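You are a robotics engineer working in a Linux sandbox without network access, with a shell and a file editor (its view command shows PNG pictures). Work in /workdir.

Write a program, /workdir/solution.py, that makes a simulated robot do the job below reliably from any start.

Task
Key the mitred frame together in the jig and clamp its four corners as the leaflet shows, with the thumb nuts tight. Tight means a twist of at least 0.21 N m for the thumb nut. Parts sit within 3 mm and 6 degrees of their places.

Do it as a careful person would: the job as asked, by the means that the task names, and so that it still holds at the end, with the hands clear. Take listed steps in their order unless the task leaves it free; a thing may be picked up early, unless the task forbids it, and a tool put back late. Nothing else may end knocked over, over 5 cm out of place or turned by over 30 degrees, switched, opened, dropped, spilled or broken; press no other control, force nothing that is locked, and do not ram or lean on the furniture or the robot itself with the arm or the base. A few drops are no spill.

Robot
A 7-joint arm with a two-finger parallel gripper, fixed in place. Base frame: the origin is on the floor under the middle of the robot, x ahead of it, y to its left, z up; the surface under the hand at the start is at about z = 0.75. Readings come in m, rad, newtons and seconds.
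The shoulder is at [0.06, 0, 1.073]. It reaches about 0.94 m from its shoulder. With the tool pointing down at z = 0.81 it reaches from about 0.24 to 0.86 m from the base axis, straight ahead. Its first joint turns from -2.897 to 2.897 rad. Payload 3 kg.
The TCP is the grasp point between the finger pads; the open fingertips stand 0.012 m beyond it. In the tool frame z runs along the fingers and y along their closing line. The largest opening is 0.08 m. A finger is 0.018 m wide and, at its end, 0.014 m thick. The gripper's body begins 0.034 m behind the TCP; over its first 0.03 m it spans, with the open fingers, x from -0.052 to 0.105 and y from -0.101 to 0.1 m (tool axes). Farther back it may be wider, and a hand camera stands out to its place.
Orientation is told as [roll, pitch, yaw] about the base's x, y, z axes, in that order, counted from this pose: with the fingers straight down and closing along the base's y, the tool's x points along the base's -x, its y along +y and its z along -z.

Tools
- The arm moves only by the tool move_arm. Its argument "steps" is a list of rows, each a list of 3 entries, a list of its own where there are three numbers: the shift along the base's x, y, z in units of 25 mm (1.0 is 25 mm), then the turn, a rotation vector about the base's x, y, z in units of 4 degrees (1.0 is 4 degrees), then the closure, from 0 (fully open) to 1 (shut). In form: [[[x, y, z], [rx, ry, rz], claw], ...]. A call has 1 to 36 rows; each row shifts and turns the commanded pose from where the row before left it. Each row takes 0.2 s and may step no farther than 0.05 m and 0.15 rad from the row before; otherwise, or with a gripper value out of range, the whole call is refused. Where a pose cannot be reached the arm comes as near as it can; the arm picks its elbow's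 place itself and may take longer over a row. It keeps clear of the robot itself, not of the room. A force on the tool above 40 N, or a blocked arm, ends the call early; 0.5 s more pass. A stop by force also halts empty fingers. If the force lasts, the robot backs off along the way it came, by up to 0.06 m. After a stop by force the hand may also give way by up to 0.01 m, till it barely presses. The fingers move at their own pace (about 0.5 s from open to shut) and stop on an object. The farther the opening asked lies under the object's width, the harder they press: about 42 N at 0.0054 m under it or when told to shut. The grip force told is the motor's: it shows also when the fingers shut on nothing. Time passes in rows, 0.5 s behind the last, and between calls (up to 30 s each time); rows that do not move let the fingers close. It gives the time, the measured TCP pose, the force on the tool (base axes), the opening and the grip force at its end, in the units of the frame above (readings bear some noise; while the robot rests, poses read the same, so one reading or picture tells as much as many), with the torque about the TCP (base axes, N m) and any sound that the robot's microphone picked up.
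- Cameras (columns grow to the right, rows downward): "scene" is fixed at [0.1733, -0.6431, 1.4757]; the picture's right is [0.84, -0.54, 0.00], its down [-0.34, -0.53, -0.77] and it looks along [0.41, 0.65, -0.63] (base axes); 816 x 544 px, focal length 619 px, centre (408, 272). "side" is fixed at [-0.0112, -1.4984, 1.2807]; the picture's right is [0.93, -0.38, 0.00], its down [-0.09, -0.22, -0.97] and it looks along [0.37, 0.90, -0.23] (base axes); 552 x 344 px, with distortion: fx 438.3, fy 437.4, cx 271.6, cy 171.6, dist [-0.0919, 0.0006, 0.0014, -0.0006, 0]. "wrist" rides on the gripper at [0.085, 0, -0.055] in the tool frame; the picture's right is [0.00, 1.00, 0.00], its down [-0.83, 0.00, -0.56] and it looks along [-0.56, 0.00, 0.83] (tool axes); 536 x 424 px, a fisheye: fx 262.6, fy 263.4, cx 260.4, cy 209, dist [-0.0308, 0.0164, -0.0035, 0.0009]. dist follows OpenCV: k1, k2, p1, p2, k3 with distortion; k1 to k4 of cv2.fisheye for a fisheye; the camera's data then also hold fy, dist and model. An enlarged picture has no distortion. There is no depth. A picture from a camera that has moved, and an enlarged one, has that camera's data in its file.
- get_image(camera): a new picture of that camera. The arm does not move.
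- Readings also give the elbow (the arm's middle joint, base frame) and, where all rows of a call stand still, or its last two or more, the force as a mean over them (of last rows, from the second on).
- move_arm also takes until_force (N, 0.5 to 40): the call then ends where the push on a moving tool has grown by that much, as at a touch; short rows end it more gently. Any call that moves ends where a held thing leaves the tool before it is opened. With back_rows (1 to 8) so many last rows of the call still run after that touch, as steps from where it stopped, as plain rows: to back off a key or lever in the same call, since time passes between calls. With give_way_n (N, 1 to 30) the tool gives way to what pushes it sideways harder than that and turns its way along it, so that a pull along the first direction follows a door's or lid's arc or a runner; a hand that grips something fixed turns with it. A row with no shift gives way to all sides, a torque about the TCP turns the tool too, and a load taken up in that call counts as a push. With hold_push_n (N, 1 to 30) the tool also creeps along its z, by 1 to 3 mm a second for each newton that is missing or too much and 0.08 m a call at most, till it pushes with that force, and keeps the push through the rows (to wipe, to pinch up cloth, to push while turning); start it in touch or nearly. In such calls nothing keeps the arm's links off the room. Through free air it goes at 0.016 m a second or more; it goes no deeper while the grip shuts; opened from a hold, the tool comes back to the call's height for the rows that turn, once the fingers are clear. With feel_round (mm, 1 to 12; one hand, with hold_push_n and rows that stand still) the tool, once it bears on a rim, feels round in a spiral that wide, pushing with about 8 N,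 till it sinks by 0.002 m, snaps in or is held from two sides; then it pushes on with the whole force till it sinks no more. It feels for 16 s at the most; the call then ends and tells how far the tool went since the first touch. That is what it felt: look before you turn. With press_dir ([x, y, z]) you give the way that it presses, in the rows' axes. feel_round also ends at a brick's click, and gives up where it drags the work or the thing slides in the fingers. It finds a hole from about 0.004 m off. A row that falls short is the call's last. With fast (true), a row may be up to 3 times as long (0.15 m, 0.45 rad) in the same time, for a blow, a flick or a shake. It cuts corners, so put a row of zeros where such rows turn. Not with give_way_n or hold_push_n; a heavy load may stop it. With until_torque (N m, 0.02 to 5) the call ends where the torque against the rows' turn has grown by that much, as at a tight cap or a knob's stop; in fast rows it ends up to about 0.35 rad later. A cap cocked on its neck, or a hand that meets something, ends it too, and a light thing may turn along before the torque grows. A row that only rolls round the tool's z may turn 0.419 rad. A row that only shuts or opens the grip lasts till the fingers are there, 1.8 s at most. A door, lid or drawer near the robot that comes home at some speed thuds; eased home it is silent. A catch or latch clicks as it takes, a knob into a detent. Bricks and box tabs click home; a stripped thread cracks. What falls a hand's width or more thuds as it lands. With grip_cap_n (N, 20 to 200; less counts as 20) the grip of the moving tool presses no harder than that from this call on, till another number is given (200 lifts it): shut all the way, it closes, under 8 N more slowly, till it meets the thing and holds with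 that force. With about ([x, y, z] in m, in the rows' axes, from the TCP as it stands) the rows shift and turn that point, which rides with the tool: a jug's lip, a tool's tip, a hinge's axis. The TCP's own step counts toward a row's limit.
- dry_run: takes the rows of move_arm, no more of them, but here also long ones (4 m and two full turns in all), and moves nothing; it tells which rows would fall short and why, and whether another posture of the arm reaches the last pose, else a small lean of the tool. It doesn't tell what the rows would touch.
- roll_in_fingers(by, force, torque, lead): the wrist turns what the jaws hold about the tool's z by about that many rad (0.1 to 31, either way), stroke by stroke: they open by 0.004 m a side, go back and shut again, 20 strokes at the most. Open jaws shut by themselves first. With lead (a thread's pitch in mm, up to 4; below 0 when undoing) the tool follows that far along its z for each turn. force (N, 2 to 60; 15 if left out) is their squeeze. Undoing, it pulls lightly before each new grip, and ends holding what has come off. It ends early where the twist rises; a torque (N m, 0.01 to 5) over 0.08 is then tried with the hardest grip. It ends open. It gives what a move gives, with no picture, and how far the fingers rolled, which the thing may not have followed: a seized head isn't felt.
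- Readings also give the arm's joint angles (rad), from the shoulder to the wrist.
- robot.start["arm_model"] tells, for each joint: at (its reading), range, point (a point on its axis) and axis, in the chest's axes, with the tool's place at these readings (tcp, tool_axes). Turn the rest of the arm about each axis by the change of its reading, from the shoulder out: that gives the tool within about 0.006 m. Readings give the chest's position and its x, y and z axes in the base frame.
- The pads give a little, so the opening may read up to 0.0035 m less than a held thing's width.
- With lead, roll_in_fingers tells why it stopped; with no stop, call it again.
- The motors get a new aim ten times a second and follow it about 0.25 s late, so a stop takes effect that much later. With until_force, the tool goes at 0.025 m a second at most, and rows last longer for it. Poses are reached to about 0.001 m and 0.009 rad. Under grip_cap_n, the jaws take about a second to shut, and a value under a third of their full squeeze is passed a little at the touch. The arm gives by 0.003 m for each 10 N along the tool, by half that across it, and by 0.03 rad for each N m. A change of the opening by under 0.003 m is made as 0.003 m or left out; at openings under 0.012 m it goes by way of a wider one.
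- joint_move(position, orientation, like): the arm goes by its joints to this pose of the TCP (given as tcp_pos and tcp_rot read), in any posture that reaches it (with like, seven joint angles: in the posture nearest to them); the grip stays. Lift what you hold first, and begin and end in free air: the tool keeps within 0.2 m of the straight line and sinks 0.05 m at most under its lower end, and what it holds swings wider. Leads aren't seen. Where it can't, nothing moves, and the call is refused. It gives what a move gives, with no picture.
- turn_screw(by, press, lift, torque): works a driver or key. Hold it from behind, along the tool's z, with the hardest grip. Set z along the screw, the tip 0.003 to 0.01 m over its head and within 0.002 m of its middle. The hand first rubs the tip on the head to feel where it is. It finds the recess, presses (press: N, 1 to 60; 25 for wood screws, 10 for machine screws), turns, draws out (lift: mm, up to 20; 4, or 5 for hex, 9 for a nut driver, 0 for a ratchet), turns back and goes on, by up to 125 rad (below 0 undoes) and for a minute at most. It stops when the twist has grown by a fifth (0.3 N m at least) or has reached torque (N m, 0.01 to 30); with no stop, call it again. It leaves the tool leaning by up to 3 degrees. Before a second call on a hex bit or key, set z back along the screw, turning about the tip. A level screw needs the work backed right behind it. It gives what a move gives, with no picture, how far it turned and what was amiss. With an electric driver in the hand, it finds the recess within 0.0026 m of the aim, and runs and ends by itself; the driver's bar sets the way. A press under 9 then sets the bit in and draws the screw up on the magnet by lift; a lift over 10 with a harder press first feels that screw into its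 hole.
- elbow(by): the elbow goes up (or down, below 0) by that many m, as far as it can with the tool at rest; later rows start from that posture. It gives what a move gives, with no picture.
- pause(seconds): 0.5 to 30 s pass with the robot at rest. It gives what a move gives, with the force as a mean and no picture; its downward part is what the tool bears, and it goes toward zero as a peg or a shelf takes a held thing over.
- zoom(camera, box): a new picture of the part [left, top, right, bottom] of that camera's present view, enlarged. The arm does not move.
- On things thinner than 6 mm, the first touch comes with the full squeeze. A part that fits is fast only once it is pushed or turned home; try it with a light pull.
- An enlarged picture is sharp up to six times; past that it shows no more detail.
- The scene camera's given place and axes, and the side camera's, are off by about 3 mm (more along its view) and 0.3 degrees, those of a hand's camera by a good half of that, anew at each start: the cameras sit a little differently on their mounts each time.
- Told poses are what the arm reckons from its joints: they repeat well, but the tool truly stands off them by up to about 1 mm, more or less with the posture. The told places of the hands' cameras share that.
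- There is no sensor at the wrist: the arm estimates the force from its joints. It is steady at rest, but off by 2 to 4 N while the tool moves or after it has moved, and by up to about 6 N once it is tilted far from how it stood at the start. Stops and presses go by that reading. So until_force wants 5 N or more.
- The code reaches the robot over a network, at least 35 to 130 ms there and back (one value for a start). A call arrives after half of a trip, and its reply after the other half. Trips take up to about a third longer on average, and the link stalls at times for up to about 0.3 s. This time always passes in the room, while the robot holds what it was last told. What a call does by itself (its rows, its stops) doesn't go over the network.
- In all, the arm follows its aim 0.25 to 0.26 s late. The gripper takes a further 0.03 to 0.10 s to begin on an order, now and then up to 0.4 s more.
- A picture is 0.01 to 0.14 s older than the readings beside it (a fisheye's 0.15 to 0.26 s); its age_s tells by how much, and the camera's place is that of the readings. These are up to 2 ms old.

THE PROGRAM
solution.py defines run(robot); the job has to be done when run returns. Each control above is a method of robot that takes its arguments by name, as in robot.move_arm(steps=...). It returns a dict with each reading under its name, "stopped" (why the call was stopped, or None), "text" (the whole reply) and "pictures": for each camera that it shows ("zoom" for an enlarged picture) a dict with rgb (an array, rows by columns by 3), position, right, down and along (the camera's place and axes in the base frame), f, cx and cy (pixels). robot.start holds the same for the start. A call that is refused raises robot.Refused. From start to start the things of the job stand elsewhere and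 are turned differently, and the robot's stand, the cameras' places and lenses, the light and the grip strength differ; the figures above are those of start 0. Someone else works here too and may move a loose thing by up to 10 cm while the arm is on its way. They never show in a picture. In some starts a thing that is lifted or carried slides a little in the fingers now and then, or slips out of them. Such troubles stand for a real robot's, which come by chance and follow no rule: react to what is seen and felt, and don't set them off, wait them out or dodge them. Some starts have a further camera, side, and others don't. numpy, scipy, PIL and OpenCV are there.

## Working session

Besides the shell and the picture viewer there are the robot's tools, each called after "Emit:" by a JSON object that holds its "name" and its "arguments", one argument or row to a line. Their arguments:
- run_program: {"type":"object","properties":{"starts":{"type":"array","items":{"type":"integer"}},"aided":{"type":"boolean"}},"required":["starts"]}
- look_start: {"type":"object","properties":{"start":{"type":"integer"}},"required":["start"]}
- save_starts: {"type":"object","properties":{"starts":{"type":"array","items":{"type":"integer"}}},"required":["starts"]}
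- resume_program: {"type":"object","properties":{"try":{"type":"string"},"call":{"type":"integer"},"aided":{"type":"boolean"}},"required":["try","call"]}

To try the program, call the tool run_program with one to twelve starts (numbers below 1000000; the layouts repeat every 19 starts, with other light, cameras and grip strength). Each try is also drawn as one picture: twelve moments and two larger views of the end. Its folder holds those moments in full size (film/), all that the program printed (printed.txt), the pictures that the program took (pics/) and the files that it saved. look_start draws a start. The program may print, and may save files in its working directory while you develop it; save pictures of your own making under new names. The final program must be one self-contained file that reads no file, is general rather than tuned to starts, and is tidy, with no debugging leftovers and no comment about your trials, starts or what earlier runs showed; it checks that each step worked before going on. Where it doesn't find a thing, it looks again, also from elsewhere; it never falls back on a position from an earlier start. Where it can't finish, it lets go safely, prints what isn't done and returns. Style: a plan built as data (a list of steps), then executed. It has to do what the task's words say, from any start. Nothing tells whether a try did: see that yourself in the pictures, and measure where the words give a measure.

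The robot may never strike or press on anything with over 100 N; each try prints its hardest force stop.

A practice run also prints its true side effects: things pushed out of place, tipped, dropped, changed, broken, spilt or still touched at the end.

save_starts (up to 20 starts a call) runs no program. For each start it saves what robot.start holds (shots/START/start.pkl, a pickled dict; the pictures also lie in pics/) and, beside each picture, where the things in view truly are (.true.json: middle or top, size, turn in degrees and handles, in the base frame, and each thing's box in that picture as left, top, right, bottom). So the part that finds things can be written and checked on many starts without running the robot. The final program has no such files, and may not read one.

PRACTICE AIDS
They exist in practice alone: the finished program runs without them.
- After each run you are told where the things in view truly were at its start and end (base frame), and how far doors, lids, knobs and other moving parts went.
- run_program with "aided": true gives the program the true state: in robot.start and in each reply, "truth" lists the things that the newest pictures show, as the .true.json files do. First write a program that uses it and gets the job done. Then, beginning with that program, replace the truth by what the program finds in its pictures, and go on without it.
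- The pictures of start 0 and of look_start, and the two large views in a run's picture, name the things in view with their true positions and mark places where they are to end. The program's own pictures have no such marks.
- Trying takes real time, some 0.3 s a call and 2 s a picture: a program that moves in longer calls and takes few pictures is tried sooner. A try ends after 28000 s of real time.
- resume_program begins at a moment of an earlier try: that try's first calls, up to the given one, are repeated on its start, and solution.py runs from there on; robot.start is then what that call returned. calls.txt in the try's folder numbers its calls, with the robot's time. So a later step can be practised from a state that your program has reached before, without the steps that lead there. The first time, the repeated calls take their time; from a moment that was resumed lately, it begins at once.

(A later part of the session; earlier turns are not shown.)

```bash
cd /workdir && sed -n 1,420p solution.py
```

```text
"""Keys the mitred frame together in its jig and clamps its four corners, in the leaflet's order.

Everything is found with the hand's camera, by laying models of the parts' edges on its pictures. Each part is
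measured from close by before it is gripped, lined up with its place in pictures that show both, let down by feel
and checked once it is let go. A part that has been moved or has slipped is looked for again, and set upright if
it has tumbled. The thumb nuts are screwed down until the wrist feels them tight.

The plan is the list of steps at the end of this file. Poses are 4 by 4 matrices, in metres and radians.
"""
import itertools
from contextlib import suppress
from dataclasses import dataclass
from functools import cached_property, partial
from typing import Callable

import cv2
import numpy as np
from scipy import ndimage
from scipy.spatial import cKDTree
from scipy.spatial.transform import Rotation

MM = 1e-3
DEG = np.pi / 180
AHEAD, LEFT, UP = np.eye(3)


# --------------------------------------------------------------------------- poses

def turn(vector):
    """The rotation matrix of a rotation vector."""
    return cv2.Rodrigues(np.asarray(vector, float))[0]


def turn_between(a, b):
    """The rotation vector, in base axes, that takes pose a to pose b."""
    return Rotation.from_matrix(b[:3, :3] @ a[:3, :3].T).as_rotvec()


def turn_onto(a, b):
    """The least rotation vector that takes one unit vector to another."""
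    return unit(np.cross(a, b) + [1e-12, 0, 0]) * np.arccos(np.clip(a @ b, -1, 1))


def frame(place=(0, 0, 0), axes=None):
    pose = np.eye(4)
    pose[:3, 3] = place
    if axes is not None:
        pose[:3, :3] = axes
    return pose


def flat(x, y, z, yaw=0.0):
    return frame((x, y, z), turn((0, 0, yaw)))


def inverse(pose):
    return frame(-pose[:3, :3].T @ pose[:3, 3], pose[:3, :3].T)


def carry(pose, points):
    return np.asarray(points) @ pose[:3, :3].T + pose[:3, 3]


def shifted(pose, by):
    return frame(pose[:3, 3] + by, pose[:3, :3])


def raised(pose, by):
    return shifted(pose, UP * by)


def yaw_of(pose):
    return np.arctan2(pose[1, 0], pose[0, 0])


def wrap(angle, period=2 * np.pi):
    return (angle + period / 2) % period - period / 2


def unit(vectors):
    return vectors / np.linalg.norm(vectors, axis=-1, keepdims=True)


def first(entry):
    return entry[0]


def grid(*axes):
    return np.stack(np.meshgrid(*axes, indexing="ij"), -1).reshape(-1, len(axes))


def span(half, step):
    count = int(round(half / step))
    return np.arange(-count, count + 1) * step


# --------------------------------------------------------------------------- shapes

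@dataclass
class Prism:
    """An upright prism over a polygon. A bore has edges but hides nothing."""
    outline: np.ndarray
    low: float
    high: float
    smooth: bool = False
    bore: bool = False

    def __post_init__(self):
        outline = np.asarray(self.outline, float)
        x, y = outline.T
        anticlockwise = x @ np.roll(y, -1) > y @ np.roll(x, -1)
        self.outline = outline if anticlockwise != self.bore else outline[::-1]
        self.sides = np.roll(self.outline, -1, 0) - self.outline

    def crossings(self, starts, ways):
        """Where each ray of the plane crosses each side (in units of its way), or NaN."""
        sx, sy = self.sides.T
        wx, wy = self.outline[:, 0] - starts[:, :1], self.outline[:, 1] - starts[:, 1:2]
        below = ways[:, :1] * sy - ways[:, 1:2] * sx + 1e-18
        along, on_side = (wx * sy - wy * sx) / below, (wx * ways[:, 1:2] - wy * ways[:, :1]) / below
        return np.where((on_side >= 0) & (on_side < 1) & (along > 0), along, np.nan)

    def holds(self, points):
        hits = self.crossings(points[:, :2], np.tile([0.8, 0.61], (len(points), 1)))
        return (np.isfinite(hits).sum(1) % 2 == 1) & (points[:, 2] > self.low) & (points[:, 2] < self.high)

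    def hides(self, points, eye):
        ways = eye - points
        ends = (np.array([self.low + 2e-5, self.high - 2e-5]) - points[:, 2:]) / (ways[:, 2:] + 1e-12)
        first, last = ends.min(1).clip(0, 1), ends.max(1).clip(0, 1)
        hits = self.crossings(points[:, :2] + ways[:, :2] * first[:, None], ways[:, :2] * (last - first)[:, None])
        return (last > first) & ((hits < 1).any(1) | (np.isfinite(hits).sum(1) % 2 == 1))

    def edges(self, step):
        """Rows of: point, direction, the normals of the two faces there, and whether it is a sharp edge."""
        normals = np.c_[unit(self.sides)[:, ::-1] * [1, -1], np.zeros(len(self.sides))]
        rows = []
        for i, (corner, side) in enumerate(zip(self.outline, self.sides)):
            count = max(1, int(np.linalg.norm(side) / step))
            for share in (np.arange(count) + 0.5) / count:
                for z, cap in ((self.low, -UP), (self.high, UP)):
                    rows.append([*(corner + side * share), z, *unit(side), 0, *normals[i], *cap, 1])
            count = 0 if self.bore else int((self.high - self.low) / step)
            for share in (np.arange(count) + 0.5) / max(count, 1):
                z = self.low + (self.high - self.low) * share
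                rows.append([*corner, z, *UP, *normals[i], *normals[i - 1], not self.smooth])
        return np.array(rows)


class Shape:
    """A rigid body made of prisms, with points strewn along its edges, which are rounded a little."""

    def __init__(self, prisms, step=2 * MM, rounding=0.0):
        self.rounding = rounding
        self.solids = [prism for prism in prisms if not prism.bore]
        rows = []
        for prism in prisms:
            edges = prism.edges(step)
            beyond = edges[:, :3] + (edges[:, 9:12] - edges[:, 6:9]) * 0.1 * MM
            flush = self.holds(beyond) & (edges[:, 5] == 0)
            rows.append(edges[~flush])
        self.points, self.directions, self.face_a, self.face_b, sharp = np.split(np.vstack(rows), [3, 6, 9, 12], 1)
        self.sharp = sharp[:, 0] > 0
        self.corners = np.array([(*corner, z) for prism in self.solids
                                 for corner in prism.outline for z in (prism.low, prism.high)])
        self.extents = np.c_[self.corners.min(0), self.corners.max(0)]
        self.middle = self.extents.mean(1)
        self.radius = np.linalg.norm(self.corners - self.middle, axis=1).max()

    @cached_property
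    def bulk(self):
        """Points along its edges and all through it."""
        inside = grid(*(np.linspace(low + 1e-4, high - 1e-4, int((high - low) / (8 * MM)) + 2)
                        for low, high in self.extents))
        return np.vstack([self.points, inside[self.holds(inside)]])

    def holds(self, points):
        return np.any([prism.holds(points) for prism in self.solids], 0)

    def hides(self, points, eye):
        """Which of the points it hides from the eye."""
        ways = unit(eye - points)
        near = np.linalg.norm(np.cross(self.middle - points, ways), axis=1) < self.radius
        if near.any():
            starts = points[near] + ways[near] * 0.5 * MM
            near[near] = np.any([prism.hides(starts, eye) for prism in self.solids], 0)
        return near

    def seen_from(self, eye):
        """The edge points that show from there, their directions, and which of them are on the outline."""
        to_eye = unit(eye - self.points)
        a, b = (to_eye * self.face_a).sum(1), (to_eye * self.face_b).sum(1)
        outline = (a > 0) != (b > 0)
        chosen = outline | ((np.minimum(a, b) > 0.12) & self.sharp)
        chosen[chosen] = ~self.hides(self.points[chosen], eye)
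        face_a, face_b = self.face_a[chosen], self.face_b[chosen]
        to_axis = -(face_a + face_b) / (1 + (face_a * face_b).sum(1, keepdims=True))
        grazed = unit(face_a * abs(b[chosen, None]) + face_b * abs(a[chosen, None]))
        points = self.points[chosen] + (to_axis + grazed) * self.rounding
        return points, self.directions[chosen], outline[chosen]


def resting(shape, up, spot, level):
    """The pose of a body that rests on a level, with its middle over a spot and a way of its own pointing up."""
    pose = frame(spot, turn(turn_onto(up, UP))) @ frame(-shape.middle)
    return raised(pose, level - carry(pose, shape.corners)[:, 2].min())


def box(x, y, z):
    return Prism([(x[0], y[0]), (x[1], y[0]), (x[1], y[1]), (x[0], y[1])], *z)


def ring(radius, at=(0, 0), count=24):
    angles = np.arange(count) * 2 * np.pi / count
    return at + np.c_[np.cos(angles), np.sin(angles)] * np.reshape(radius, (-1, 1))


def mirrored(half, axis):
    """A closed outline from one half of it and that half's mirror image."""
    half = np.array(half, float)
    other = half[::-1] * np.where(np.arange(2) == axis, -1, 1)
    return np.vstack([half, other[abs(other[:, axis]) > 1e-9]])


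# --------------------------------------------------------------------------- the things of the job

TABLE = 0.75
TABLE_FRONT = 0.215
PLATE = 18 * MM                      # the jig's thickness
FENCE = 5.4 * MM                     # how high its pad and its corner fences stand
FRAME = np.array([90, 120]) * MM     # half the frame's outer size
WIDTH, THICK = 36 * MM, 18 * MM      # the moulding's section
STUD = np.array([105.6, 135.6]) * MM
STUD_TOP = 41 * MM
HOLD_DOWN_TOP = 30 * MM
CORNERS = [np.array(signs) for signs in ((1, 1), (1, -1), (-1, 1), (-1, -1))]


def moulding(half_length):
    """Lies along x with its long side towards -y; each mitre has half of a key's slot."""
    along, inward = np.array([-1, 1]) / 2 ** 0.5, np.array([-1, -1]) / 2 ** 0.5
    middle = np.array([half_length - WIDTH / 2, 0])
    slot = [middle + (along * a + inward * b) * MM for a, b in ((-4.55, 0), (-8.7, 12.4), (8.7, 12.4), (4.55, 0))]
    half = [(half_length, -WIDTH / 2), *slot, (half_length - WIDTH, WIDTH / 2)]
    return Shape([Prism(mirrored(half, 0), 0, THICK)], rounding=0.27 * MM)


def butterfly_key():
    half = np.array([(0, 4), (12, 8), (12, -8), (0, -4)]) * MM
    return Shape([Prism(mirrored(half, 0), 0, 28.75 * MM)], step=MM, rounding=0.65 * MM)


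def hold_down():
    """Its bore is at the origin and its notch opens towards +x."""
    layers = (((32.5, 20), (12.5, 0), 0, 7.3), ((41.6, 20), (21.6, 0), 7.3, 18), ((41.6, 20), (37, 15.4), 18, 30))
    prisms = [Prism(mirrored([(-22, 20), tip, notch], 1) * MM, low * MM, high * MM) for tip, notch, low, high in layers]
    return Shape(prisms + [Prism(ring(4.7 * MM), 0, HOLD_DOWN_TOP, bore=True)], rounding=0.2 * MM)


def thumb_nut():
    lobes = 14.7 * MM + 1.4 * MM * np.cos(np.arange(72) * np.pi / 6)
    return Shape([Prism(ring(lobes, count=72), 6.3 * MM, 19 * MM, smooth=True),
                  Prism(ring(10 * MM), 0, 6.3 * MM, smooth=True),
                  Prism(ring(4.4 * MM), 0, 19 * MM, bore=True)], step=1.5 * MM)


def jig_prisms():
    """The pad and the corner fences, on the plate's top."""
    legs = [(0, 0), (0, -22.3), (5.4, -22.3), (5.4, 5.4), (-22.3, 5.4), (-22.3, 0)]
    fence = (FRAME + 0.5 * MM) + np.array(legs) * MM
    x, y = FRAME - WIDTH - 0.5 * MM
    return [box((-x, x), (-y, y), (0, FENCE))] + [Prism(fence * signs, 0, FENCE) for signs in CORNERS]


JIG = Shape(jig_prisms())
JIG_PLATE = Shape([box((-0.145, 0.145), (-0.175, 0.175), (-PLATE, 0))], step=8 * MM)
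STUDS = Shape([Prism(ring(4.3 * MM, STUD * signs, 12), 0, STUD_TOP, smooth=True) for signs in CORNERS])
LEAFLET = Shape([box((0, 2 * MM), (-0.21, 0.21), (0, 0.3))], step=6 * MM)
LEAFLET_LEAN = frame(axes=turn((0, 30 * DEG, 0)))
LEAFLET_FOOT = TABLE + 3.5 * MM


@dataclass(eq=False)
class Kind:
    name: str
    count: int
    shape: Shape
    colour: str
    period: float       # turned by this much about its upright axis, it is the same
    closing: float      # the bearing, in its own axes, of the line along which it is gripped
    width: float        # its size along that line
    grip_at: tuple      # the TCP's place in its own axes
    slides: tuple       # other grips, as shifts along the tool's x
    tipped: tuple       # what points up, in its own axes, in the other ways in which it can rest on a face

    @property
    def two_sided(self):
        """Whether it is the same upside down."""
        return len(self.shape.solids) == 1

    @property
    def core(self):
        """How deep in its patch of colour its middle lies at the least."""
        return np.ptp(self.shape.extents[:2], axis=1).min() - 26 * MM


LONG = Kind("long moulding", 2, moulding(FRAME[1]), "orange", 360 * DEG, 90 * DEG, WIDTH,
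            (0, 0, 20 * MM), (15, 0, 30, -15, 45, -30, -45), (LEFT, -LEFT))
SHORT = Kind("short moulding", 2, moulding(FRAME[0]), "orange", 360 * DEG, 90 * DEG, WIDTH,
             (0, 0, 20 * MM), (0, 15, -15, 30, -30), (LEFT, -LEFT))
KEY = Kind("butterfly key", 4, butterfly_key(), "dark", 180 * DEG, 0, 24 * MM,
           (0, 0, 31.5 * MM), (0,), (LEFT, AHEAD))
HOLD_DOWN = Kind("hold-down", 4, hold_down(), "red", 360 * DEG, 90 * DEG, 40 * MM,
                 (4 * MM, 0, 27 * MM), (0, 8, -8), (LEFT, -LEFT, AHEAD, -AHEAD, -UP))
NUT = Kind("thumb nut", 4, thumb_nut(), "dark", 60 * DEG, 90 * DEG, 28 * MM,
           (0, 0, 17 * MM), (0,), (LEFT, -UP))
KINDS = (LONG, SHORT, KEY, HOLD_DOWN, NUT)


@dataclass(eq=False)
class Part:
    kind: Kind
    pose: np.ndarray
    support: float = 0.0    # how much of its outline the last picture confirmed
    tried: tuple = ()       # the holds that have failed on it; once it is held, the places that have
    doubtful: bool = False  # it looks upright from one side, but it may have tumbled

    @property
    def body(self):
        return self.kind.shape, self.pose

    @property
    def middle(self):
        return carry(self.pose, self.kind.shape.middle)

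    @property
    def bulk(self):
        return carry(self.pose, self.kind.shape.bulk)


# --------------------------------------------------------------------------- the hand

FINGERS_DOWN = np.diag([-1.0, 1.0, -1.0])
FULL_OPENING = 0.08
FINGERTIP = 12 * MM
MOUNT = frame((0.085, 0, -0.055), turn((0, -np.arctan2(0.085, 0.125), 0)) @ turn((0, 0, np.pi / 2)))
PALM = np.array([((-24, 24), (-101, 101), (-62, -34)), ((-33, 33), (-104, 104), (-105, -62)),
                 ((-53, -24), (-25, 25), (-100, -40)), ((73, 112), (-15, 15), (-88, -46)),
                 ((33, 80), (-7, 7), (-110, -62)), ((-50, 50), (-95, 95), (-160, -105))]) * MM
FOREARM = np.array([((-150, 50), (-90, 90), (-52, 50))]) * MM    # from the wrist, with x away from the shoulder


def finger_boxes(opening):
    """The fingers' extents (x, y, z) in tool axes: first the two tips, then their two shanks."""
    return [np.array([(-wide, wide), sorted(side * (opening / MM / 2 + np.array(thick))), long]) * MM
            for wide, thick, long in ((9, (0, 14), (-9, 12)), (10.5, (5, 26), (-36, -9))) for side in (1, -1)]


def hand_shape(opening):
    """What the hand hides from its own camera."""
    grown = np.array([-1, 1]) * 1.2 * MM
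    fingers = [box(*(extents + grown)) for extents in finger_boxes(opening)]
    return Shape(fingers + [box((-0.021, 0.021), (-0.105, 0.105), (-0.06, -0.0355))], step=1)


def hand_boxes(opening):
    return np.array([*PALM, *finger_boxes(opening)])


# --------------------------------------------------------------------------- where the parts go

@dataclass(eq=False)
class Slot:
    name: str
    kind: Kind
    place: np.ndarray   # the part's pose in the jig's axes
    rim: float          # how far above its place the part can first strike something
    play: float         # how well it has to be lined up
    short: float = 2 * MM   # how far above its place it may stop when it is let down


def make_slots():
    """All slots, in the leaflet's order."""
    x, y = FRAME - WIDTH / 2
    eased = frame((0, -0.2 * MM, 0))
    slots = [Slot("far long moulding", LONG, flat(x, 0, 0, 90 * DEG) @ eased, FENCE, 0.5 * MM),
             Slot("near long moulding", LONG, flat(-x, 0, 0, -90 * DEG) @ eased, FENCE, 0.5 * MM),
             Slot("left short moulding", SHORT, flat(0, y, 0, 180 * DEG) @ eased, THICK, 0.5 * MM),
             Slot("right short moulding", SHORT, flat(0, -y, 0, 0) @ eased, THICK, 0.5 * MM)]
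    for kind, at, z, yaw, rim, play in ((KEY, np.array([x, y]), 0, 90 * DEG, THICK, 0.35 * MM),
                                        (HOLD_DOWN, STUD + 0.4 * MM, 0, 180 * DEG, STUD_TOP, 0.4 * MM),
                                        (NUT, STUD, HOLD_DOWN_TOP, 0, STUD_TOP - HOLD_DOWN_TOP, 0.4 * MM)):
        for signs, corner in zip(CORNERS, ("far left", "far right", "near left", "near right")):
            place = flat(*at * signs, z, np.arctan2(signs[1], signs[0]) + yaw)
            slots.append(Slot(f"{corner} {kind.name}", kind, place, rim, play, (9 if kind is NUT else 2) * MM))
    return slots


SLOTS = make_slots()


# --------------------------------------------------------------------------- pictures

class View:
    """A picture and the camera that took it; the pose's axes are right, down and along."""

    def __init__(self, rgb, pose, focal, centre, fisheye=None, hand=None, opening=FULL_OPENING):
        self.rgb, self.pose, self.fisheye = rgb, pose, fisheye
        self.focal, self.centre = np.array(focal, float), np.array(centre, float)
        self.size = np.array(rgb.shape[1::-1])
        self.hand, self.opening = hand, opening
        self.blur = float(np.clip(0.6 + focal[0] / 3000, 0.7, 1.3))

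    @property
    def eye(self):
        return self.pose[:3, 3]

    @cached_property
    def smooth(self):
        return cv2.GaussianBlur(self.rgb.astype(np.float32), (0, 0), self.blur)
```

Emit:
{"name": "run_program", "arguments": {
  "starts": [228,229,230,231,232,233,234,235,236,237]
}}

```text
start 228: the program ran to its end; ended at 1318 s after 822 calls; force stops 0; side effects: none; picture: runs/047_start228/film.png
truly, at the start (base frame, m): long mitred moulding middle [0.689, 0.378, 0.759], turned -178.0 degrees; short mitred moulding middle [0.673, 0.509, 0.759], turned -1.0 degrees; long mitred moulding middle [0.53, 0.446, 0.759], turned 0.0 degrees; short mitred moulding middle [0.542, 0.643, 0.759], turned -60.0 degrees; butterfly key middle [0.785, -0.172, 0.764], turned -18.0 degrees; corner hold-down middle [0.466, 0.051, 0.765], turned 53.0 degrees; butterfly key middle [0.694, -0.059, 0.764], turned -19.0 degrees; corner hold-down middle [0.632, -0.181, 0.765], turned -99.0 degrees; butterfly key middle [0.617, -0.291, 0.764], turned 16.0 degrees; corner hold-down middle [0.825, -0.299, 0.765], turned 36.0 degrees; butterfly key middle [0.566, -0.36, 0.764], turned -126.0 degrees; corner hold-down middle [0.365, -0.149, 0.765], turned 28.0 degrees; thumb nut middle [0.689, -0.278, 0.759], turned 9.0 degrees; thumb nut middle [0.714, -0.143, 0.759], turned 171.0 degrees; thumb nut middle [0.545, -0.077, 0.759], turned 111.0 degrees; thumb nut middle [0.476, -0.19, 0.759], turned 15.0 degrees
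truly, at the end (base frame, m): long mitred moulding middle [0.737, 0.149, 0.777], turned 90.0 degrees; short mitred moulding middle [0.665, 0.252, 0.777], turned 180.0 degrees; long mitred moulding middle [0.593, 0.149, 0.777], turned -90.0 degrees; short mitred moulding middle [0.665, 0.048, 0.777], turned 0.0 degrees; butterfly key middle [0.737, 0.251, 0.782], turned -45.0 degrees; corner hold-down middle [0.765, 0.02, 0.783], turned 135.0 degrees; butterfly key middle [0.737, 0.048, 0.782], turned 45.0 degrees; corner hold-down middle [0.764, 0.28, 0.783], turned -135.0 degrees; butterfly key middle [0.593, 0.252, 0.782], turned -135.0 degrees; corner hold-down middle [0.566, 0.02, 0.783], turned 45.0 degrees; butterfly key middle [0.593, 0.048, 0.782], turned -45.0 degrees; corner hold-down middle [0.566, 0.279, 0.783], turned -45.0 degrees; thumb nut middle [0.771, 0.286, 0.807], turned 160.0 degrees; thumb nut middle [0.559, 0.014, 0.807], turned -40.0 degrees; thumb nut middle [0.771, 0.014, 0.807], turned -159.0 degrees; thumb nut middle [0.559, 0.286, 0.807], turned 168.0 degrees
fit the near right butterfly key: the butterfly key slipped out of the fingers
screw on the far left thumb nut: the thumb nut slipped out of the fingers
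Done.

start 229: the program ran to its end; ended at 1400 s after 843 calls; force stops 0; side effects: none; picture: runs/047_start229/film.png
truly, at the start (base frame, m): long mitred moulding middle [0.712, 0.22, 0.759], turned -2.0 degrees; short mitred moulding middle [0.656, 0.407, 0.759], turned 1.0 degrees; long mitred moulding middle [0.702, 0.279, 0.759], turned 1.0 degrees; short mitred moulding middle [0.684, 0.524, 0.759], turned -2.0 degrees; butterfly key middle [0.62, -0.352, 0.764], turned 71.0 degrees; corner hold-down middle [0.781, -0.235, 0.765], turned -118.0 degrees; butterfly key middle [0.807, -0.364, 0.764], turned 12.0 degrees; corner hold-down middle [0.551, -0.381, 0.765], turned 15.0 degrees; butterfly key middle [0.473, -0.133, 0.764], turned -162.0 degrees; corner hold-down middle [0.676, -0.457, 0.765], turned -131.0 degrees; butterfly key middle [0.657, -0.221, 0.764], turned 177.0 degrees; corner hold-down middle [0.357, -0.109, 0.765], turned -168.0 degrees; thumb nut middle [0.591, -0.247, 0.759], turned -154.0 degrees; thumb nut middle [0.494, -0.226, 0.759], turned -16.0 degrees; thumb nut middle [0.671, -0.267, 0.759], turned -132.0 degrees; thumb nut middle [0.747, -0.384, 0.759], turned -173.0 degrees
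truly, at the end (base frame, m): long mitred moulding middle [0.593, -0.001, 0.777], turned -90.0 degrees; short mitred moulding middle [0.665, 0.102, 0.777], turned -180.0 degrees; long mitred moulding middle [0.737, -0.001, 0.777], turned 90.0 degrees; short mitred moulding middle [0.665, -0.103, 0.777], turned 0.0 degrees; butterfly key middle [0.736, -0.103, 0.782], turned 45.0 degrees; corner hold-down middle [0.764, 0.13, 0.783], turned -135.0 degrees; butterfly key middle [0.593, -0.103, 0.782], turned 136.0 degrees; corner hold-down middle [0.566, 0.129, 0.783], turned -45.0 degrees; butterfly key middle [0.592, 0.101, 0.782], turned 45.0 degrees; corner hold-down middle [0.763, -0.13, 0.783], turned 135.0 degrees; butterfly key middle [0.737, 0.102, 0.782], turned -46.0 degrees; corner hold-down middle [0.566, -0.13, 0.783], turned 45.0 degrees; thumb nut middle [0.771, 0.136, 0.807], turned -90.0 degrees; thumb nut middle [0.559, -0.136, 0.807], turned -55.0 degrees; thumb nut middle [0.771, -0.136, 0.807], turned 8.0 degrees; thumb nut middle [0.559, 0.136, 0.807], turned -24.0 degrees
fit the far long moulding: the long moulding is not where it was
fit the far long moulding: the long moulding slipped out of the fingers
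fit the far long moulding: the long moulding slipped out of the fingers
screw on the far right thumb nut: the thumb nut slipped out of the fingers
Done.

start 230: the program ran to its end; ended at 1233 s after 781 calls; force stops 0; side effects: none; picture: runs/047_start230/film.png
truly, at the start (base frame, m): long mitred moulding middle [0.7, 0.322, 0.759], turned 174.0 degrees; short mitred moulding middle [0.679, 0.472, 0.759], turned 1.0 degrees; long mitred moulding middle [0.646, 0.39, 0.759], turned 0.0 degrees; short mitred moulding middle [0.489, 0.547, 0.759], turned 43.0 degrees; butterfly key middle [0.839, 0.175, 0.764], turned 146.0 degrees; corner hold-down middle [0.616, -0.434, 0.765], turned -113.0 degrees; butterfly key middle [0.616, -0.333, 0.764], turned 65.0 degrees; corner hold-down middle [0.457, 0.054, 0.765], turned -118.0 degrees; butterfly key middle [0.847, -0.014, 0.764], turned 33.0 degrees; corner hold-down middle [0.47, -0.172, 0.765], turned 142.0 degrees; butterfly key middle [0.504, -0.293, 0.764], turned 2.0 degrees; corner hold-down middle [0.9, -0.197, 0.765], turned -91.0 degrees; thumb nut middle [0.763, -0.168, 0.759], turned -151.0 degrees; thumb nut middle [0.716, -0.248, 0.759], turned 83.0 degrees; thumb nut middle [0.888, -0.279, 0.759], turned -75.0 degrees; thumb nut middle [0.391, -0.255, 0.759], turned 24.0 degrees
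truly, at the end (base frame, m): long mitred moulding middle [0.737, 0.1, 0.777], turned 90.0 degrees; short mitred moulding middle [0.665, 0.202, 0.777], turned -180.0 degrees; long mitred moulding middle [0.593, 0.099, 0.777], turned -90.0 degrees; short mitred moulding middle [0.665, -0.002, 0.777], turned 0.0 degrees; butterfly key middle [0.593, -0.003, 0.782], turned 135.0 degrees; corner hold-down middle [0.765, 0.229, 0.783], turned -135.0 degrees; butterfly key middle [0.737, 0.202, 0.782], turned 135.0 degrees; corner hold-down middle [0.764, -0.03, 0.783], turned 135.0 degrees; butterfly key middle [0.593, 0.201, 0.782], turned -134.0 degrees; corner hold-down middle [0.565, 0.229, 0.783], turned -45.0 degrees; butterfly key middle [0.737, -0.002, 0.782], turned 45.0 degrees; corner hold-down middle [0.566, -0.03, 0.783], turned 45.0 degrees; thumb nut middle [0.771, -0.036, 0.807], turned 17.0 degrees; thumb nut middle [0.771, 0.236, 0.807], turned -142.0 degrees; thumb nut middle [0.559, -0.036, 0.807], turned 14.0 degrees; thumb nut middle [0.559, 0.236, 0.807], turned 168.0 degrees
fit the far long moulding: the long moulding slipped out of the fingers
Done.

start 231: the program ran to its end; ended at 1210 s after 733 calls; force stops 0; side effects: none; picture: runs/047_start231/film.png
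truly, at the start (base frame, m): long mitred moulding middle [0.625, 0.273, 0.759], turned -175.0 degrees; short mitred moulding middle [0.727, 0.431, 0.759], turned -6.0 degrees; long mitred moulding middle [0.638, 0.341, 0.759], turned 0.0 degrees; short mitred moulding middle [0.569, 0.563, 0.759], turned 66.0 degrees; butterfly key middle [0.714, -0.229, 0.764], turned 1.0 degrees; corner hold-down middle [0.553, -0.18, 0.765], turned 65.0 degrees; butterfly key middle [0.829, -0.221, 0.764], turned 136.0 degrees; corner hold-down middle [0.557, -0.392, 0.765], turned 44.0 degrees; butterfly key middle [0.75, -0.381, 0.764], turned 11.0 degrees; corner hold-down middle [0.43, -0.218, 0.765], turned 103.0 degrees; butterfly key middle [0.702, -0.306, 0.764], turned -124.0 degrees; corner hold-down middle [0.846, -0.411, 0.765], turned -72.0 degrees; thumb nut middle [0.532, -0.272, 0.759], turned 58.0 degrees; thumb nut middle [0.656, -0.365, 0.759], turned -91.0 degrees; thumb nut middle [0.705, -0.18, 0.759], turned 10.0 degrees; thumb nut middle [0.888, -0.277, 0.759], turned 115.0 degrees
truly, at the end (base frame, m): long mitred moulding middle [0.737, 0.05, 0.777], turned 90.0 degrees; short mitred moulding middle [0.665, -0.052, 0.777], turned 0.0 degrees; long mitred moulding middle [0.593, 0.05, 0.777], turned -90.0 degrees; short mitred moulding middle [0.665, 0.152, 0.777], turned -180.0 degrees; butterfly key middle [0.737, -0.052, 0.782], turned 45.0 degrees; corner hold-down middle [0.765, -0.079, 0.783], turned 134.0 degrees; butterfly key middle [0.593, -0.052, 0.782], turned 135.0 degrees; corner hold-down middle [0.566, 0.179, 0.783], turned -45.0 degrees; butterfly key middle [0.593, 0.153, 0.782], turned -135.0 degrees; corner hold-down middle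 [0.764, 0.18, 0.783], turned -135.0 degrees; butterfly key middle [0.737, 0.153, 0.782], turned -46.0 degrees; corner hold-down middle [0.566, -0.079, 0.783], turned 45.0 degrees; thumb nut middle [0.559, 0.186, 0.807], turned -133.0 degrees; thumb nut middle [0.771, -0.086, 0.807], turned 19.0 degrees; thumb nut middle [0.771, 0.186, 0.807], turned 161.0 degrees; thumb nut middle [0.559, -0.086, 0.807], turned -164.0 degrees
Done.

start 232: the program ran to its end; ended at 1184 s after 755 calls; force stops 0; side effects: none; picture: runs/047_start232/film.png
truly, at the start (base frame, m): long mitred moulding middle [0.537, 0.258, 0.759], turned 180.0 degrees; short mitred moulding middle [0.665, 0.41, 0.759], turned 0.0 degrees; long mitred moulding middle [0.603, 0.345, 0.759], turned 5.0 degrees; short mitred moulding middle [0.61, 0.549, 0.759], turned 67.0 degrees; butterfly key middle [0.652, -0.307, 0.764], turned -126.0 degrees; corner hold-down middle [0.763, -0.44, 0.765], turned -24.0 degrees; butterfly key middle [0.626, -0.379, 0.764], turned -13.0 degrees; corner hold-down middle [0.556, -0.235, 0.765], turned -134.0 degrees; butterfly key middle [0.87, -0.234, 0.764], turned 7.0 degrees; corner hold-down middle [0.433, 0.031, 0.765], turned 87.0 degrees; butterfly key middle [0.785, -0.248, 0.764], turned 164.0 degrees; corner hold-down middle [0.329, -0.212, 0.765], turned 38.0 degrees; thumb nut middle [0.466, -0.145, 0.759], turned -37.0 degrees; thumb nut middle [0.685, -0.19, 0.759], turned 86.0 degrees; thumb nut middle [0.563, -0.32, 0.759], turned 175.0 degrees; thumb nut middle [0.447, -0.248, 0.759], turned -173.0 degrees
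truly, at the end (base frame, m): long mitred moulding middle [0.593, 0.05, 0.777], turned -90.0 degrees; short mitred moulding middle [0.665, -0.052, 0.777], turned 0.0 degrees; long mitred moulding middle [0.737, 0.05, 0.777], turned 90.0 degrees; short mitred moulding middle [0.665, 0.152, 0.777], turned -180.0 degrees; butterfly key middle [0.737, -0.052, 0.782], turned -135.0 degrees; corner hold-down middle [0.566, -0.079, 0.783], turned 45.0 degrees; butterfly key middle [0.593, 0.151, 0.782], turned -134.0 degrees; corner hold-down middle [0.764, 0.179, 0.783], turned -135.0 degrees; butterfly key middle [0.593, -0.052, 0.782], turned 136.0 degrees; corner hold-down middle [0.764, -0.08, 0.783], turned 135.0 degrees; butterfly key middle [0.737, 0.152, 0.782], turned 136.0 degrees; corner hold-down middle [0.567, 0.179, 0.783], turned -45.0 degrees; thumb nut middle [0.559, 0.186, 0.807], turned 88.0 degrees; thumb nut middle [0.771, 0.186, 0.807], turned -143.0 degrees; thumb nut middle [0.771, -0.086, 0.807], turned -53.0 degrees; thumb nut middle [0.559, -0.086, 0.807], turned -46.0 degrees
fit the right short moulding: the short moulding is not where it was
Done.

start 233: the program ran to its end; ended at 1177 s after 743 calls; force stops 0; side effects: none; picture: runs/047_start233/film.png
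truly, at the start (base frame, m): long mitred moulding middle [0.582, 0.221, 0.759], turned -2.0 degrees; short mitred moulding middle [0.698, 0.398, 0.759], turned -6.0 degrees; long mitred moulding middle [0.636, 0.285, 0.759], turned 2.0 degrees; short mitred moulding middle [0.699, 0.535, 0.759], turned 148.0 degrees; butterfly key middle [0.74, -0.223, 0.764], turned -146.0 degrees; corner hold-down middle [0.454, -0.339, 0.765], turned -164.0 degrees; butterfly key middle [0.697, -0.407, 0.764], turned 122.0 degrees; corner hold-down middle [0.48, -0.241, 0.765], turned -2.0 degrees; butterfly key middle [0.587, -0.233, 0.764], turned 132.0 degrees; corner hold-down middle [0.679, -0.353, 0.765], turned -1.0 degrees; butterfly key middle [0.524, -0.293, 0.764], turned 9.0 degrees; corner hold-down middle [0.865, -0.285, 0.765], turned -68.0 degrees; thumb nut middle [0.637, -0.241, 0.759], turned -63.0 degrees; thumb nut middle [0.465, -0.021, 0.759], turned 132.0 degrees; thumb nut middle [0.751, -0.398, 0.759], turned -137.0 degrees; thumb nut middle [0.629, -0.408, 0.759], turned 175.0 degrees
truly, at the end (base frame, m): long mitred moulding middle [0.593, -0.001, 0.777], turned -90.0 degrees; short mitred moulding middle [0.665, 0.102, 0.777], turned 180.0 degrees; long mitred moulding middle [0.737, 0.0, 0.777], turned 90.0 degrees; short mitred moulding middle [0.665, -0.102, 0.777], turned 0.0 degrees; butterfly key middle [0.737, 0.102, 0.782], turned -45.0 degrees; corner hold-down middle [0.765, 0.129, 0.783], turned -135.0 degrees; butterfly key middle [0.593, -0.103, 0.782], turned 135.0 degrees; corner hold-down middle [0.566, 0.129, 0.783], turned -45.0 degrees; butterfly key middle [0.737, -0.102, 0.782], turned -135.0 degrees; corner hold-down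 middle [0.765, -0.129, 0.783], turned 135.0 degrees; butterfly key middle [0.593, 0.102, 0.782], turned -135.0 degrees; corner hold-down middle [0.566, -0.13, 0.783], turned 45.0 degrees; thumb nut middle [0.771, -0.136, 0.807], turned 72.0 degrees; thumb nut middle [0.771, 0.136, 0.807], turned -87.0 degrees; thumb nut middle [0.559, -0.136, 0.807], turned -48.0 degrees; thumb nut middle [0.559, 0.136, 0.807], turned -23.0 degrees
Done.

start 234: the program ran to its end; ended at 1326 s after 842 calls; force stops 0; side effects: none; picture: runs/047_start234/film.png
truly, at the start (base frame, m): long mitred moulding middle [0.719, 0.279, 0.759], turned -179.0 degrees; short mitred moulding middle [0.628, 0.572, 0.759], turned -3.0 degrees; long mitred moulding middle [0.578, 0.368, 0.759], turned -14.0 degrees; short mitred moulding middle [0.755, 0.493, 0.759], turned -2.0 degrees; butterfly key middle [0.662, -0.298, 0.764], turned 176.0 degrees; corner hold-down middle [0.592, -0.302, 0.765], turned -32.0 degrees; butterfly key middle [0.774, -0.162, 0.764], turned 18.0 degrees; corner hold-down middle [0.653, -0.407, 0.765], turned -121.0 degrees; butterfly key middle [0.665, -0.173, 0.764], turned -106.0 degrees; corner hold-down middle [0.73, -0.328, 0.765], turned -94.0 degrees; butterfly key middle [0.706, -0.175, 0.764], turned -17.0 degrees; corner hold-down middle [0.553, -0.201, 0.765], turned -163.0 degrees; thumb nut middle [0.403, -0.215, 0.759], turned -141.0 degrees; thumb nut middle [0.765, -0.43, 0.759], turned 50.0 degrees; thumb nut middle [0.43, -0.05, 0.759], turned -74.0 degrees; thumb nut middle [0.496, -0.294, 0.759], turned -153.0 degrees
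truly, at the end (base frame, m): long mitred moulding middle [0.593, 0.05, 0.777], turned -90.0 degrees; short mitred moulding middle [0.665, 0.152, 0.777], turned -180.0 degrees; long mitred moulding middle [0.737, 0.05, 0.777], turned 90.0 degrees; short mitred moulding middle [0.665, -0.052, 0.777], turned 0.0 degrees; butterfly key middle [0.593, -0.053, 0.782], turned -44.0 degrees; corner hold-down middle [0.566, 0.179, 0.783], turned -45.0 degrees; butterfly key middle [0.737, 0.152, 0.782], turned 135.0 degrees; corner hold-down middle [0.765, -0.079, 0.783], turned 135.0 degrees; butterfly key middle [0.737, -0.051, 0.782], turned -135.0 degrees; corner hold-down middle [0.764, 0.179, 0.783], turned -135.0 degrees; butterfly key middle [0.592, 0.152, 0.782], turned -135.0 degrees; corner hold-down middle [0.566, -0.08, 0.783], turned 45.0 degrees; thumb nut middle [0.559, 0.186, 0.807], turned 50.0 degrees; thumb nut middle [0.559, -0.086, 0.807], turned 125.0 degrees; thumb nut middle [0.771, 0.186, 0.807], turned 104.0 degrees; thumb nut middle [0.771, -0.086, 0.807], turned -47.0 degrees
fit the far long moulding: the long moulding is not where it was
fit the right short moulding: the short moulding slipped out of the fingers
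Done.

start 235: the program ran to its end; ended at 1300 s after 827 calls; force stops 0; side effects: none; picture: runs/047_start235/film.png
truly, at the start (base frame, m): long mitred moulding middle [0.727, 0.28, 0.759], turned 177.0 degrees; short mitred moulding middle [0.723, 0.418, 0.759], turned -2.0 degrees; long mitred moulding middle [0.741, 0.352, 0.759], turned -3.0 degrees; short mitred moulding middle [0.715, 0.565, 0.759], turned -98.0 degrees; butterfly key middle [0.617, -0.383, 0.764], turned 121.0 degrees; corner hold-down middle [0.382, -0.213, 0.765], turned -152.0 degrees; butterfly key middle [0.689, -0.288, 0.764], turned 170.0 degrees; corner hold-down middle [0.456, -0.317, 0.765], turned 147.0 degrees; butterfly key middle [0.715, -0.241, 0.764], turned 83.0 degrees; corner hold-down middle [0.631, -0.215, 0.765], turned -154.0 degrees; butterfly key middle [0.757, -0.349, 0.764], turned -164.0 degrees; corner hold-down middle [0.788, -0.243, 0.765], turned -15.0 degrees; thumb nut middle [0.497, -0.112, 0.759], turned 67.0 degrees; thumb nut middle [0.875, -0.174, 0.759], turned -25.0 degrees; thumb nut middle [0.84, -0.363, 0.759], turned -18.0 degrees; thumb nut middle [0.529, -0.178, 0.759], turned 100.0 degrees
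truly, at the end (base frame, m): long mitred moulding middle [0.643, 0.05, 0.777], turned -90.0 degrees; short mitred moulding middle [0.715, 0.152, 0.777], turned -180.0 degrees; long mitred moulding middle [0.787, 0.05, 0.777], turned 90.0 degrees; short mitred moulding middle [0.715, -0.052, 0.777], turned 0.0 degrees; butterfly key middle [0.642, -0.052, 0.782], turned 135.0 degrees; corner hold-down middle [0.616, -0.08, 0.783], turned 45.0 degrees; butterfly key middle [0.787, 0.152, 0.782], turned -45.0 degrees; corner hold-down middle [0.615, 0.179, 0.783], turned -45.0 degrees; butterfly key middle [0.787, -0.051, 0.782], turned 45.0 degrees; corner hold-down middle [0.814, 0.179, 0.783], turned -135.0 degrees; butterfly key middle [0.643, 0.151, 0.782], turned 45.0 degrees; corner hold-down middle [0.814, -0.079, 0.783], turned 135.0 degrees; thumb nut middle [0.821, 0.186, 0.807], turned -143.0 degrees; thumb nut middle [0.609, 0.186, 0.807], turned 40.0 degrees; thumb nut middle [0.609, -0.086, 0.807], turned 76.0 degrees; thumb nut middle [0.821, -0.086, 0.807], turned -157.0 degrees
find the jig: the pictures of the jig do not agree
Done.

start 236: the program ran to its end; ended at 1248 s after 779 calls; force stops 0; side effects: none; picture: runs/047_start236/film.png
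truly, at the start (base frame, m): long mitred moulding middle [0.645, 0.273, 0.759], turned -177.0 degrees; short mitred moulding middle [0.756, 0.405, 0.759], turned 0.0 degrees; long mitred moulding middle [0.707, 0.344, 0.759], turned -1.0 degrees; short mitred moulding middle [0.489, 0.452, 0.759], turned -147.0 degrees; butterfly key middle [0.712, -0.396, 0.764], turned 0.0 degrees; corner hold-down middle [0.508, -0.22, 0.765], turned 95.0 degrees; butterfly key middle [0.879, -0.293, 0.764], turned -71.0 degrees; corner hold-down middle [0.432, -0.074, 0.765], turned 140.0 degrees; butterfly key middle [0.91, -0.248, 0.764], turned -74.0 degrees; corner hold-down middle [0.403, -0.207, 0.765], turned 75.0 degrees; butterfly key middle [0.573, -0.194, 0.764], turned 170.0 degrees; corner hold-down middle [0.665, -0.305, 0.765], turned -20.0 degrees; thumb nut middle [0.579, -0.429, 0.759], turned 154.0 degrees; thumb nut middle [0.757, -0.265, 0.759], turned 154.0 degrees; thumb nut middle [0.709, -0.2, 0.759], turned 137.0 degrees; thumb nut middle [0.762, -0.367, 0.759], turned -119.0 degrees
truly, at the end (base frame, m): long mitred moulding middle [0.737, 0.051, 0.777], turned 90.0 degrees; short mitred moulding middle [0.664, -0.052, 0.777], turned 0.0 degrees; long mitred moulding middle [0.593, 0.049, 0.777], turned -90.0 degrees; short mitred moulding middle [0.665, 0.152, 0.777], turned -180.0 degrees; butterfly key middle [0.737, -0.051, 0.782], turned 45.0 degrees; corner hold-down middle [0.566, -0.08, 0.783], turned 45.0 degrees; butterfly key middle [0.593, 0.152, 0.782], turned -134.0 degrees; corner hold-down middle [0.765, 0.179, 0.783], turned -135.0 degrees; butterfly key middle [0.592, -0.053, 0.782], turned -45.0 degrees; corner hold-down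 middle [0.565, 0.179, 0.783], turned -45.0 degrees; butterfly key middle [0.738, 0.153, 0.782], turned -45.0 degrees; corner hold-down middle [0.765, -0.079, 0.783], turned 135.0 degrees; thumb nut middle [0.559, 0.186, 0.807], turned -17.0 degrees; thumb nut middle [0.771, 0.186, 0.807], turned -20.0 degrees; thumb nut middle [0.771, -0.086, 0.807], turned -109.0 degrees; thumb nut middle [0.559, -0.086, 0.807], turned 17.0 degrees
fit the near left hold-down: the hold-down slipped out of the fingers
Done.

start 237: the program ran to its end; ended at 1379 s after 872 calls; force stops 0; side effects: none; picture: runs/047_start237/film.png
truly, at the start (base frame, m): long mitred moulding middle [0.58, 0.224, 0.759], turned -162.0 degrees; short mitred moulding middle [0.63, 0.541, 0.759], turned 149.0 degrees; long mitred moulding middle [0.511, 0.351, 0.759], turned -174.0 degrees; short mitred moulding middle [0.78, 0.354, 0.759], turned 154.0 degrees; butterfly key middle [0.829, -0.181, 0.764], turned 162.0 degrees; corner hold-down middle [0.606, -0.489, 0.765], turned -159.0 degrees; butterfly key middle [0.438, -0.209, 0.764], turned 73.0 degrees; corner hold-down middle [0.777, -0.469, 0.765], turned -4.0 degrees; butterfly key middle [0.805, -0.261, 0.764], turned 173.0 degrees; corner hold-down middle [0.415, -0.308, 0.765], turned 84.0 degrees; butterfly key middle [0.828, -0.222, 0.764], turned -1.0 degrees; corner hold-down middle [0.825, -0.382, 0.765], turned 127.0 degrees; thumb nut middle [0.544, -0.249, 0.759], turned -104.0 degrees; thumb nut middle [0.375, -0.101, 0.759], turned -140.0 degrees; thumb nut middle [0.603, -0.235, 0.759], turned 146.0 degrees; thumb nut middle [0.689, -0.359, 0.759], turned -3.0 degrees
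truly, at the end (base frame, m): long mitred moulding middle [0.593, 0.0, 0.777], turned -90.0 degrees; short mitred moulding middle [0.665, 0.102, 0.777], turned 180.0 degrees; long mitred moulding middle [0.737, 0.0, 0.777], turned 90.0 degrees; short mitred moulding middle [0.665, -0.102, 0.777], turned 0.0 degrees; butterfly key middle [0.737, -0.101, 0.782], turned -135.0 degrees; corner hold-down middle [0.764, 0.129, 0.783], turned -135.0 degrees; butterfly key middle [0.592, -0.102, 0.782], turned -45.0 degrees; corner hold-down middle [0.566, -0.13, 0.783], turned 45.0 degrees; butterfly key middle [0.737, 0.102, 0.782], turned -45.0 degrees; corner hold-down middle [0.764, -0.13, 0.783], turned 135.0 degrees; butterfly key middle [0.593, 0.102, 0.782], turned -135.0 degrees; corner hold-down middle [0.567, 0.129, 0.783], turned -45.0 degrees; thumb nut middle [0.559, -0.136, 0.807], turned -50.0 degrees; thumb nut middle [0.559, 0.136, 0.807], turned 41.0 degrees; thumb nut middle [0.771, -0.136, 0.807], turned -45.0 degrees; thumb nut middle [0.771, 0.136, 0.807], turned 157.0 degrees
fit the far long moulding: the long moulding slipped out of the fingers
fit the far long moulding: the long moulding is not where it was
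fit the far left butterfly key: the butterfly key slipped out of the fingers
Done.
```

```bash
cd /workdir && cp solution.py /tmp/final_047.py && ls runs/047_start228 runs/047_start228/film | head -40 && tail -20 runs/047_start228/calls.txt && sed -n 1880,1985p solution.py
```

```text
runs/047_start228:
calls.txt
film
film.png
pics
printed.txt
solution.py

runs/047_start228/film:
00_0s.png
01_45s.png
02_98s.png
03_140s.png
04_197s.png
05_307s.png
06_428s.png
07_663s.png
08_777s.png
09_911s.png
10_1131s.png
11_1318s.png
803 1290.6 s move_arm
804 1291.9 s move_arm
805 1293.4 s move_arm
806 1295.7 s move_arm
807 1296.6 s move_arm
808 1297.8 s move_arm
809 1299.1 s move_arm
810 1300.3 s move_arm
811 1301.5 s move_arm
812 1302.8 s move_arm
813 1304.0 s move_arm
814 1305.2 s move_arm
815 1306.5 s move_arm
816 1307.5 s move_arm
817 1309.2 s move_arm
818 1309.3 s get_image
819 1309.5 s zoom
820 1311.2 s move_arm
821 1316.7 s move_arm
822 1317.7 s move_arm
            self.give_up(slot, "the nut's thread did not catch")

    def run_down(self, slot, home, stroke):
        """Screws a nut down its stud, stroke by stroke, until it is tight. Each stroke starts over home."""
        arm, fitted = self.arm, self.bench.fitted

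        def height():
            return (fitted[slot] - slot.place)[2, 3]

        arm.set_opening(NUT_OPENING)
        self.travel(raised(home, 0.045))
        home = shifted(home, self.eyes.centre_on(slot))
        self.go(raised(home, 0.035))
        self.come_down(raised(home, height()), NUT.name)
        tight = False
        while not tight and height() > -3 * MM:
            arm.grip(0)
            if abs(arm.opening - NUT.width) > 6 * MM:
                del fitted[slot]
                self.let_go()
                raise Setback("the nut has come off its stud")
            fitted[slot] = raised(fitted[slot], -stroke * LEAD)
            if height() > 0.7 * MM:
                arm.roll(-stroke)
            else:
                tight = self.tighten(stroke)
            arm.grip(NUT_OPENING)
            if not tight:
                arm.roll(yaw_and_lean(home)[0] - yaw_and_lean(arm.goal)[0])
                self.go(raised(home, max(0, height())))
        fitted[slot] = raised(fitted[slot], -height())
        self.go(raised(arm.goal, 0.06))
        if not tight:
            raise Setback("the nut does not get tight")

    def tighten(self, stroke):
        """A slow stroke that ends where the nut takes the twist; tells whether it did.

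        It has taken it too once its lobes begin to prise the fingers apart, which takes more than that twist."""
        arm = self.arm
        end = yaw_and_lean(arm.goal)[0] - stroke
        twists, snug, wary = [0, 0], arm.opening, 0
        while (left := yaw_and_lean(arm.goal)[0] - end) > DEG:
            if wary:
                arm.roll(-min(left, 3 * DEG))
                wary -= 1
            elif not arm.roll(-min(left, 16 * DEG), 4 * DEG, until_torque=0.3):
                wary = 5
            twists.append(arm.twist)
            snug = min(snug, arm.opening)
            if np.mean(twists[-3:]) > TWIST or arm.opening > snug + 0.5 * MM:
                return True
            if arm.twist > 0.25:
                wary = max(wary, 2)
        return False

    def unload(self):
        if self.held:
            self.put_down()

    def withdraw(self):
        """Ends with an open hand, well above the table. What is still held is set down where it is."""
        if self.held:
            self.arm.feel_to(raised(self.arm.goal, TABLE - self.arm.goal[2, 3]))
            self.let_go()
        self.arm.grip(min(FULL_OPENING, self.arm.opening + 8 * MM))
        if self.bench.jig is not None:
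            self.travel(hand_pose(self.bench.jig[:3, 3] + [-0.05, 0, 0.2], 0))
        self.arm.grip(FULL_OPENING)


# --------------------------------------------------------------------------- the plan

@dataclass
class Step:
    name: str
    action: Callable
    arguments: tuple = ()
    tries: int = 3


PLAN = [Step("find the jig", Worker.find_jig),
        Step("look over the table", Worker.survey),
        *(Step(f"fit the {slot.name}", Worker.fit_part, (slot,), 10) for slot in SLOTS if slot.kind is not NUT),
        *(Step(f"screw on the {slot.name}", Worker.fit_nut, (slot,), 10) for slot in SLOTS if slot.kind is NUT)]
ENDING = [Step("put down what is held", Worker.unload),
          Step("move clear", Worker.withdraw)]
UNREADABLE = (ValueError, IndexError, cv2.error)    # what comes of a picture that makes no sense


def carry_out(worker, step):
    """Tries a step until it works; tells whether it did."""
    for _ in range(step.tries):
        try:
            step.action(worker, *step.arguments)
            return True
        except (Setback, worker.arm.robot.Refused, *UNREADABLE) as setback:
            print(f"{step.name}: {setback}")
    return False


def run(robot):
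    worker = Worker(robot)
    left = list(itertools.dropwhile(lambda step: carry_out(worker, step), PLAN))
    left += [step for step in ENDING if not carry_out(worker, step)]
    print("Not done: " + "; ".join(step.name for step in left) if left else "Done.")
```

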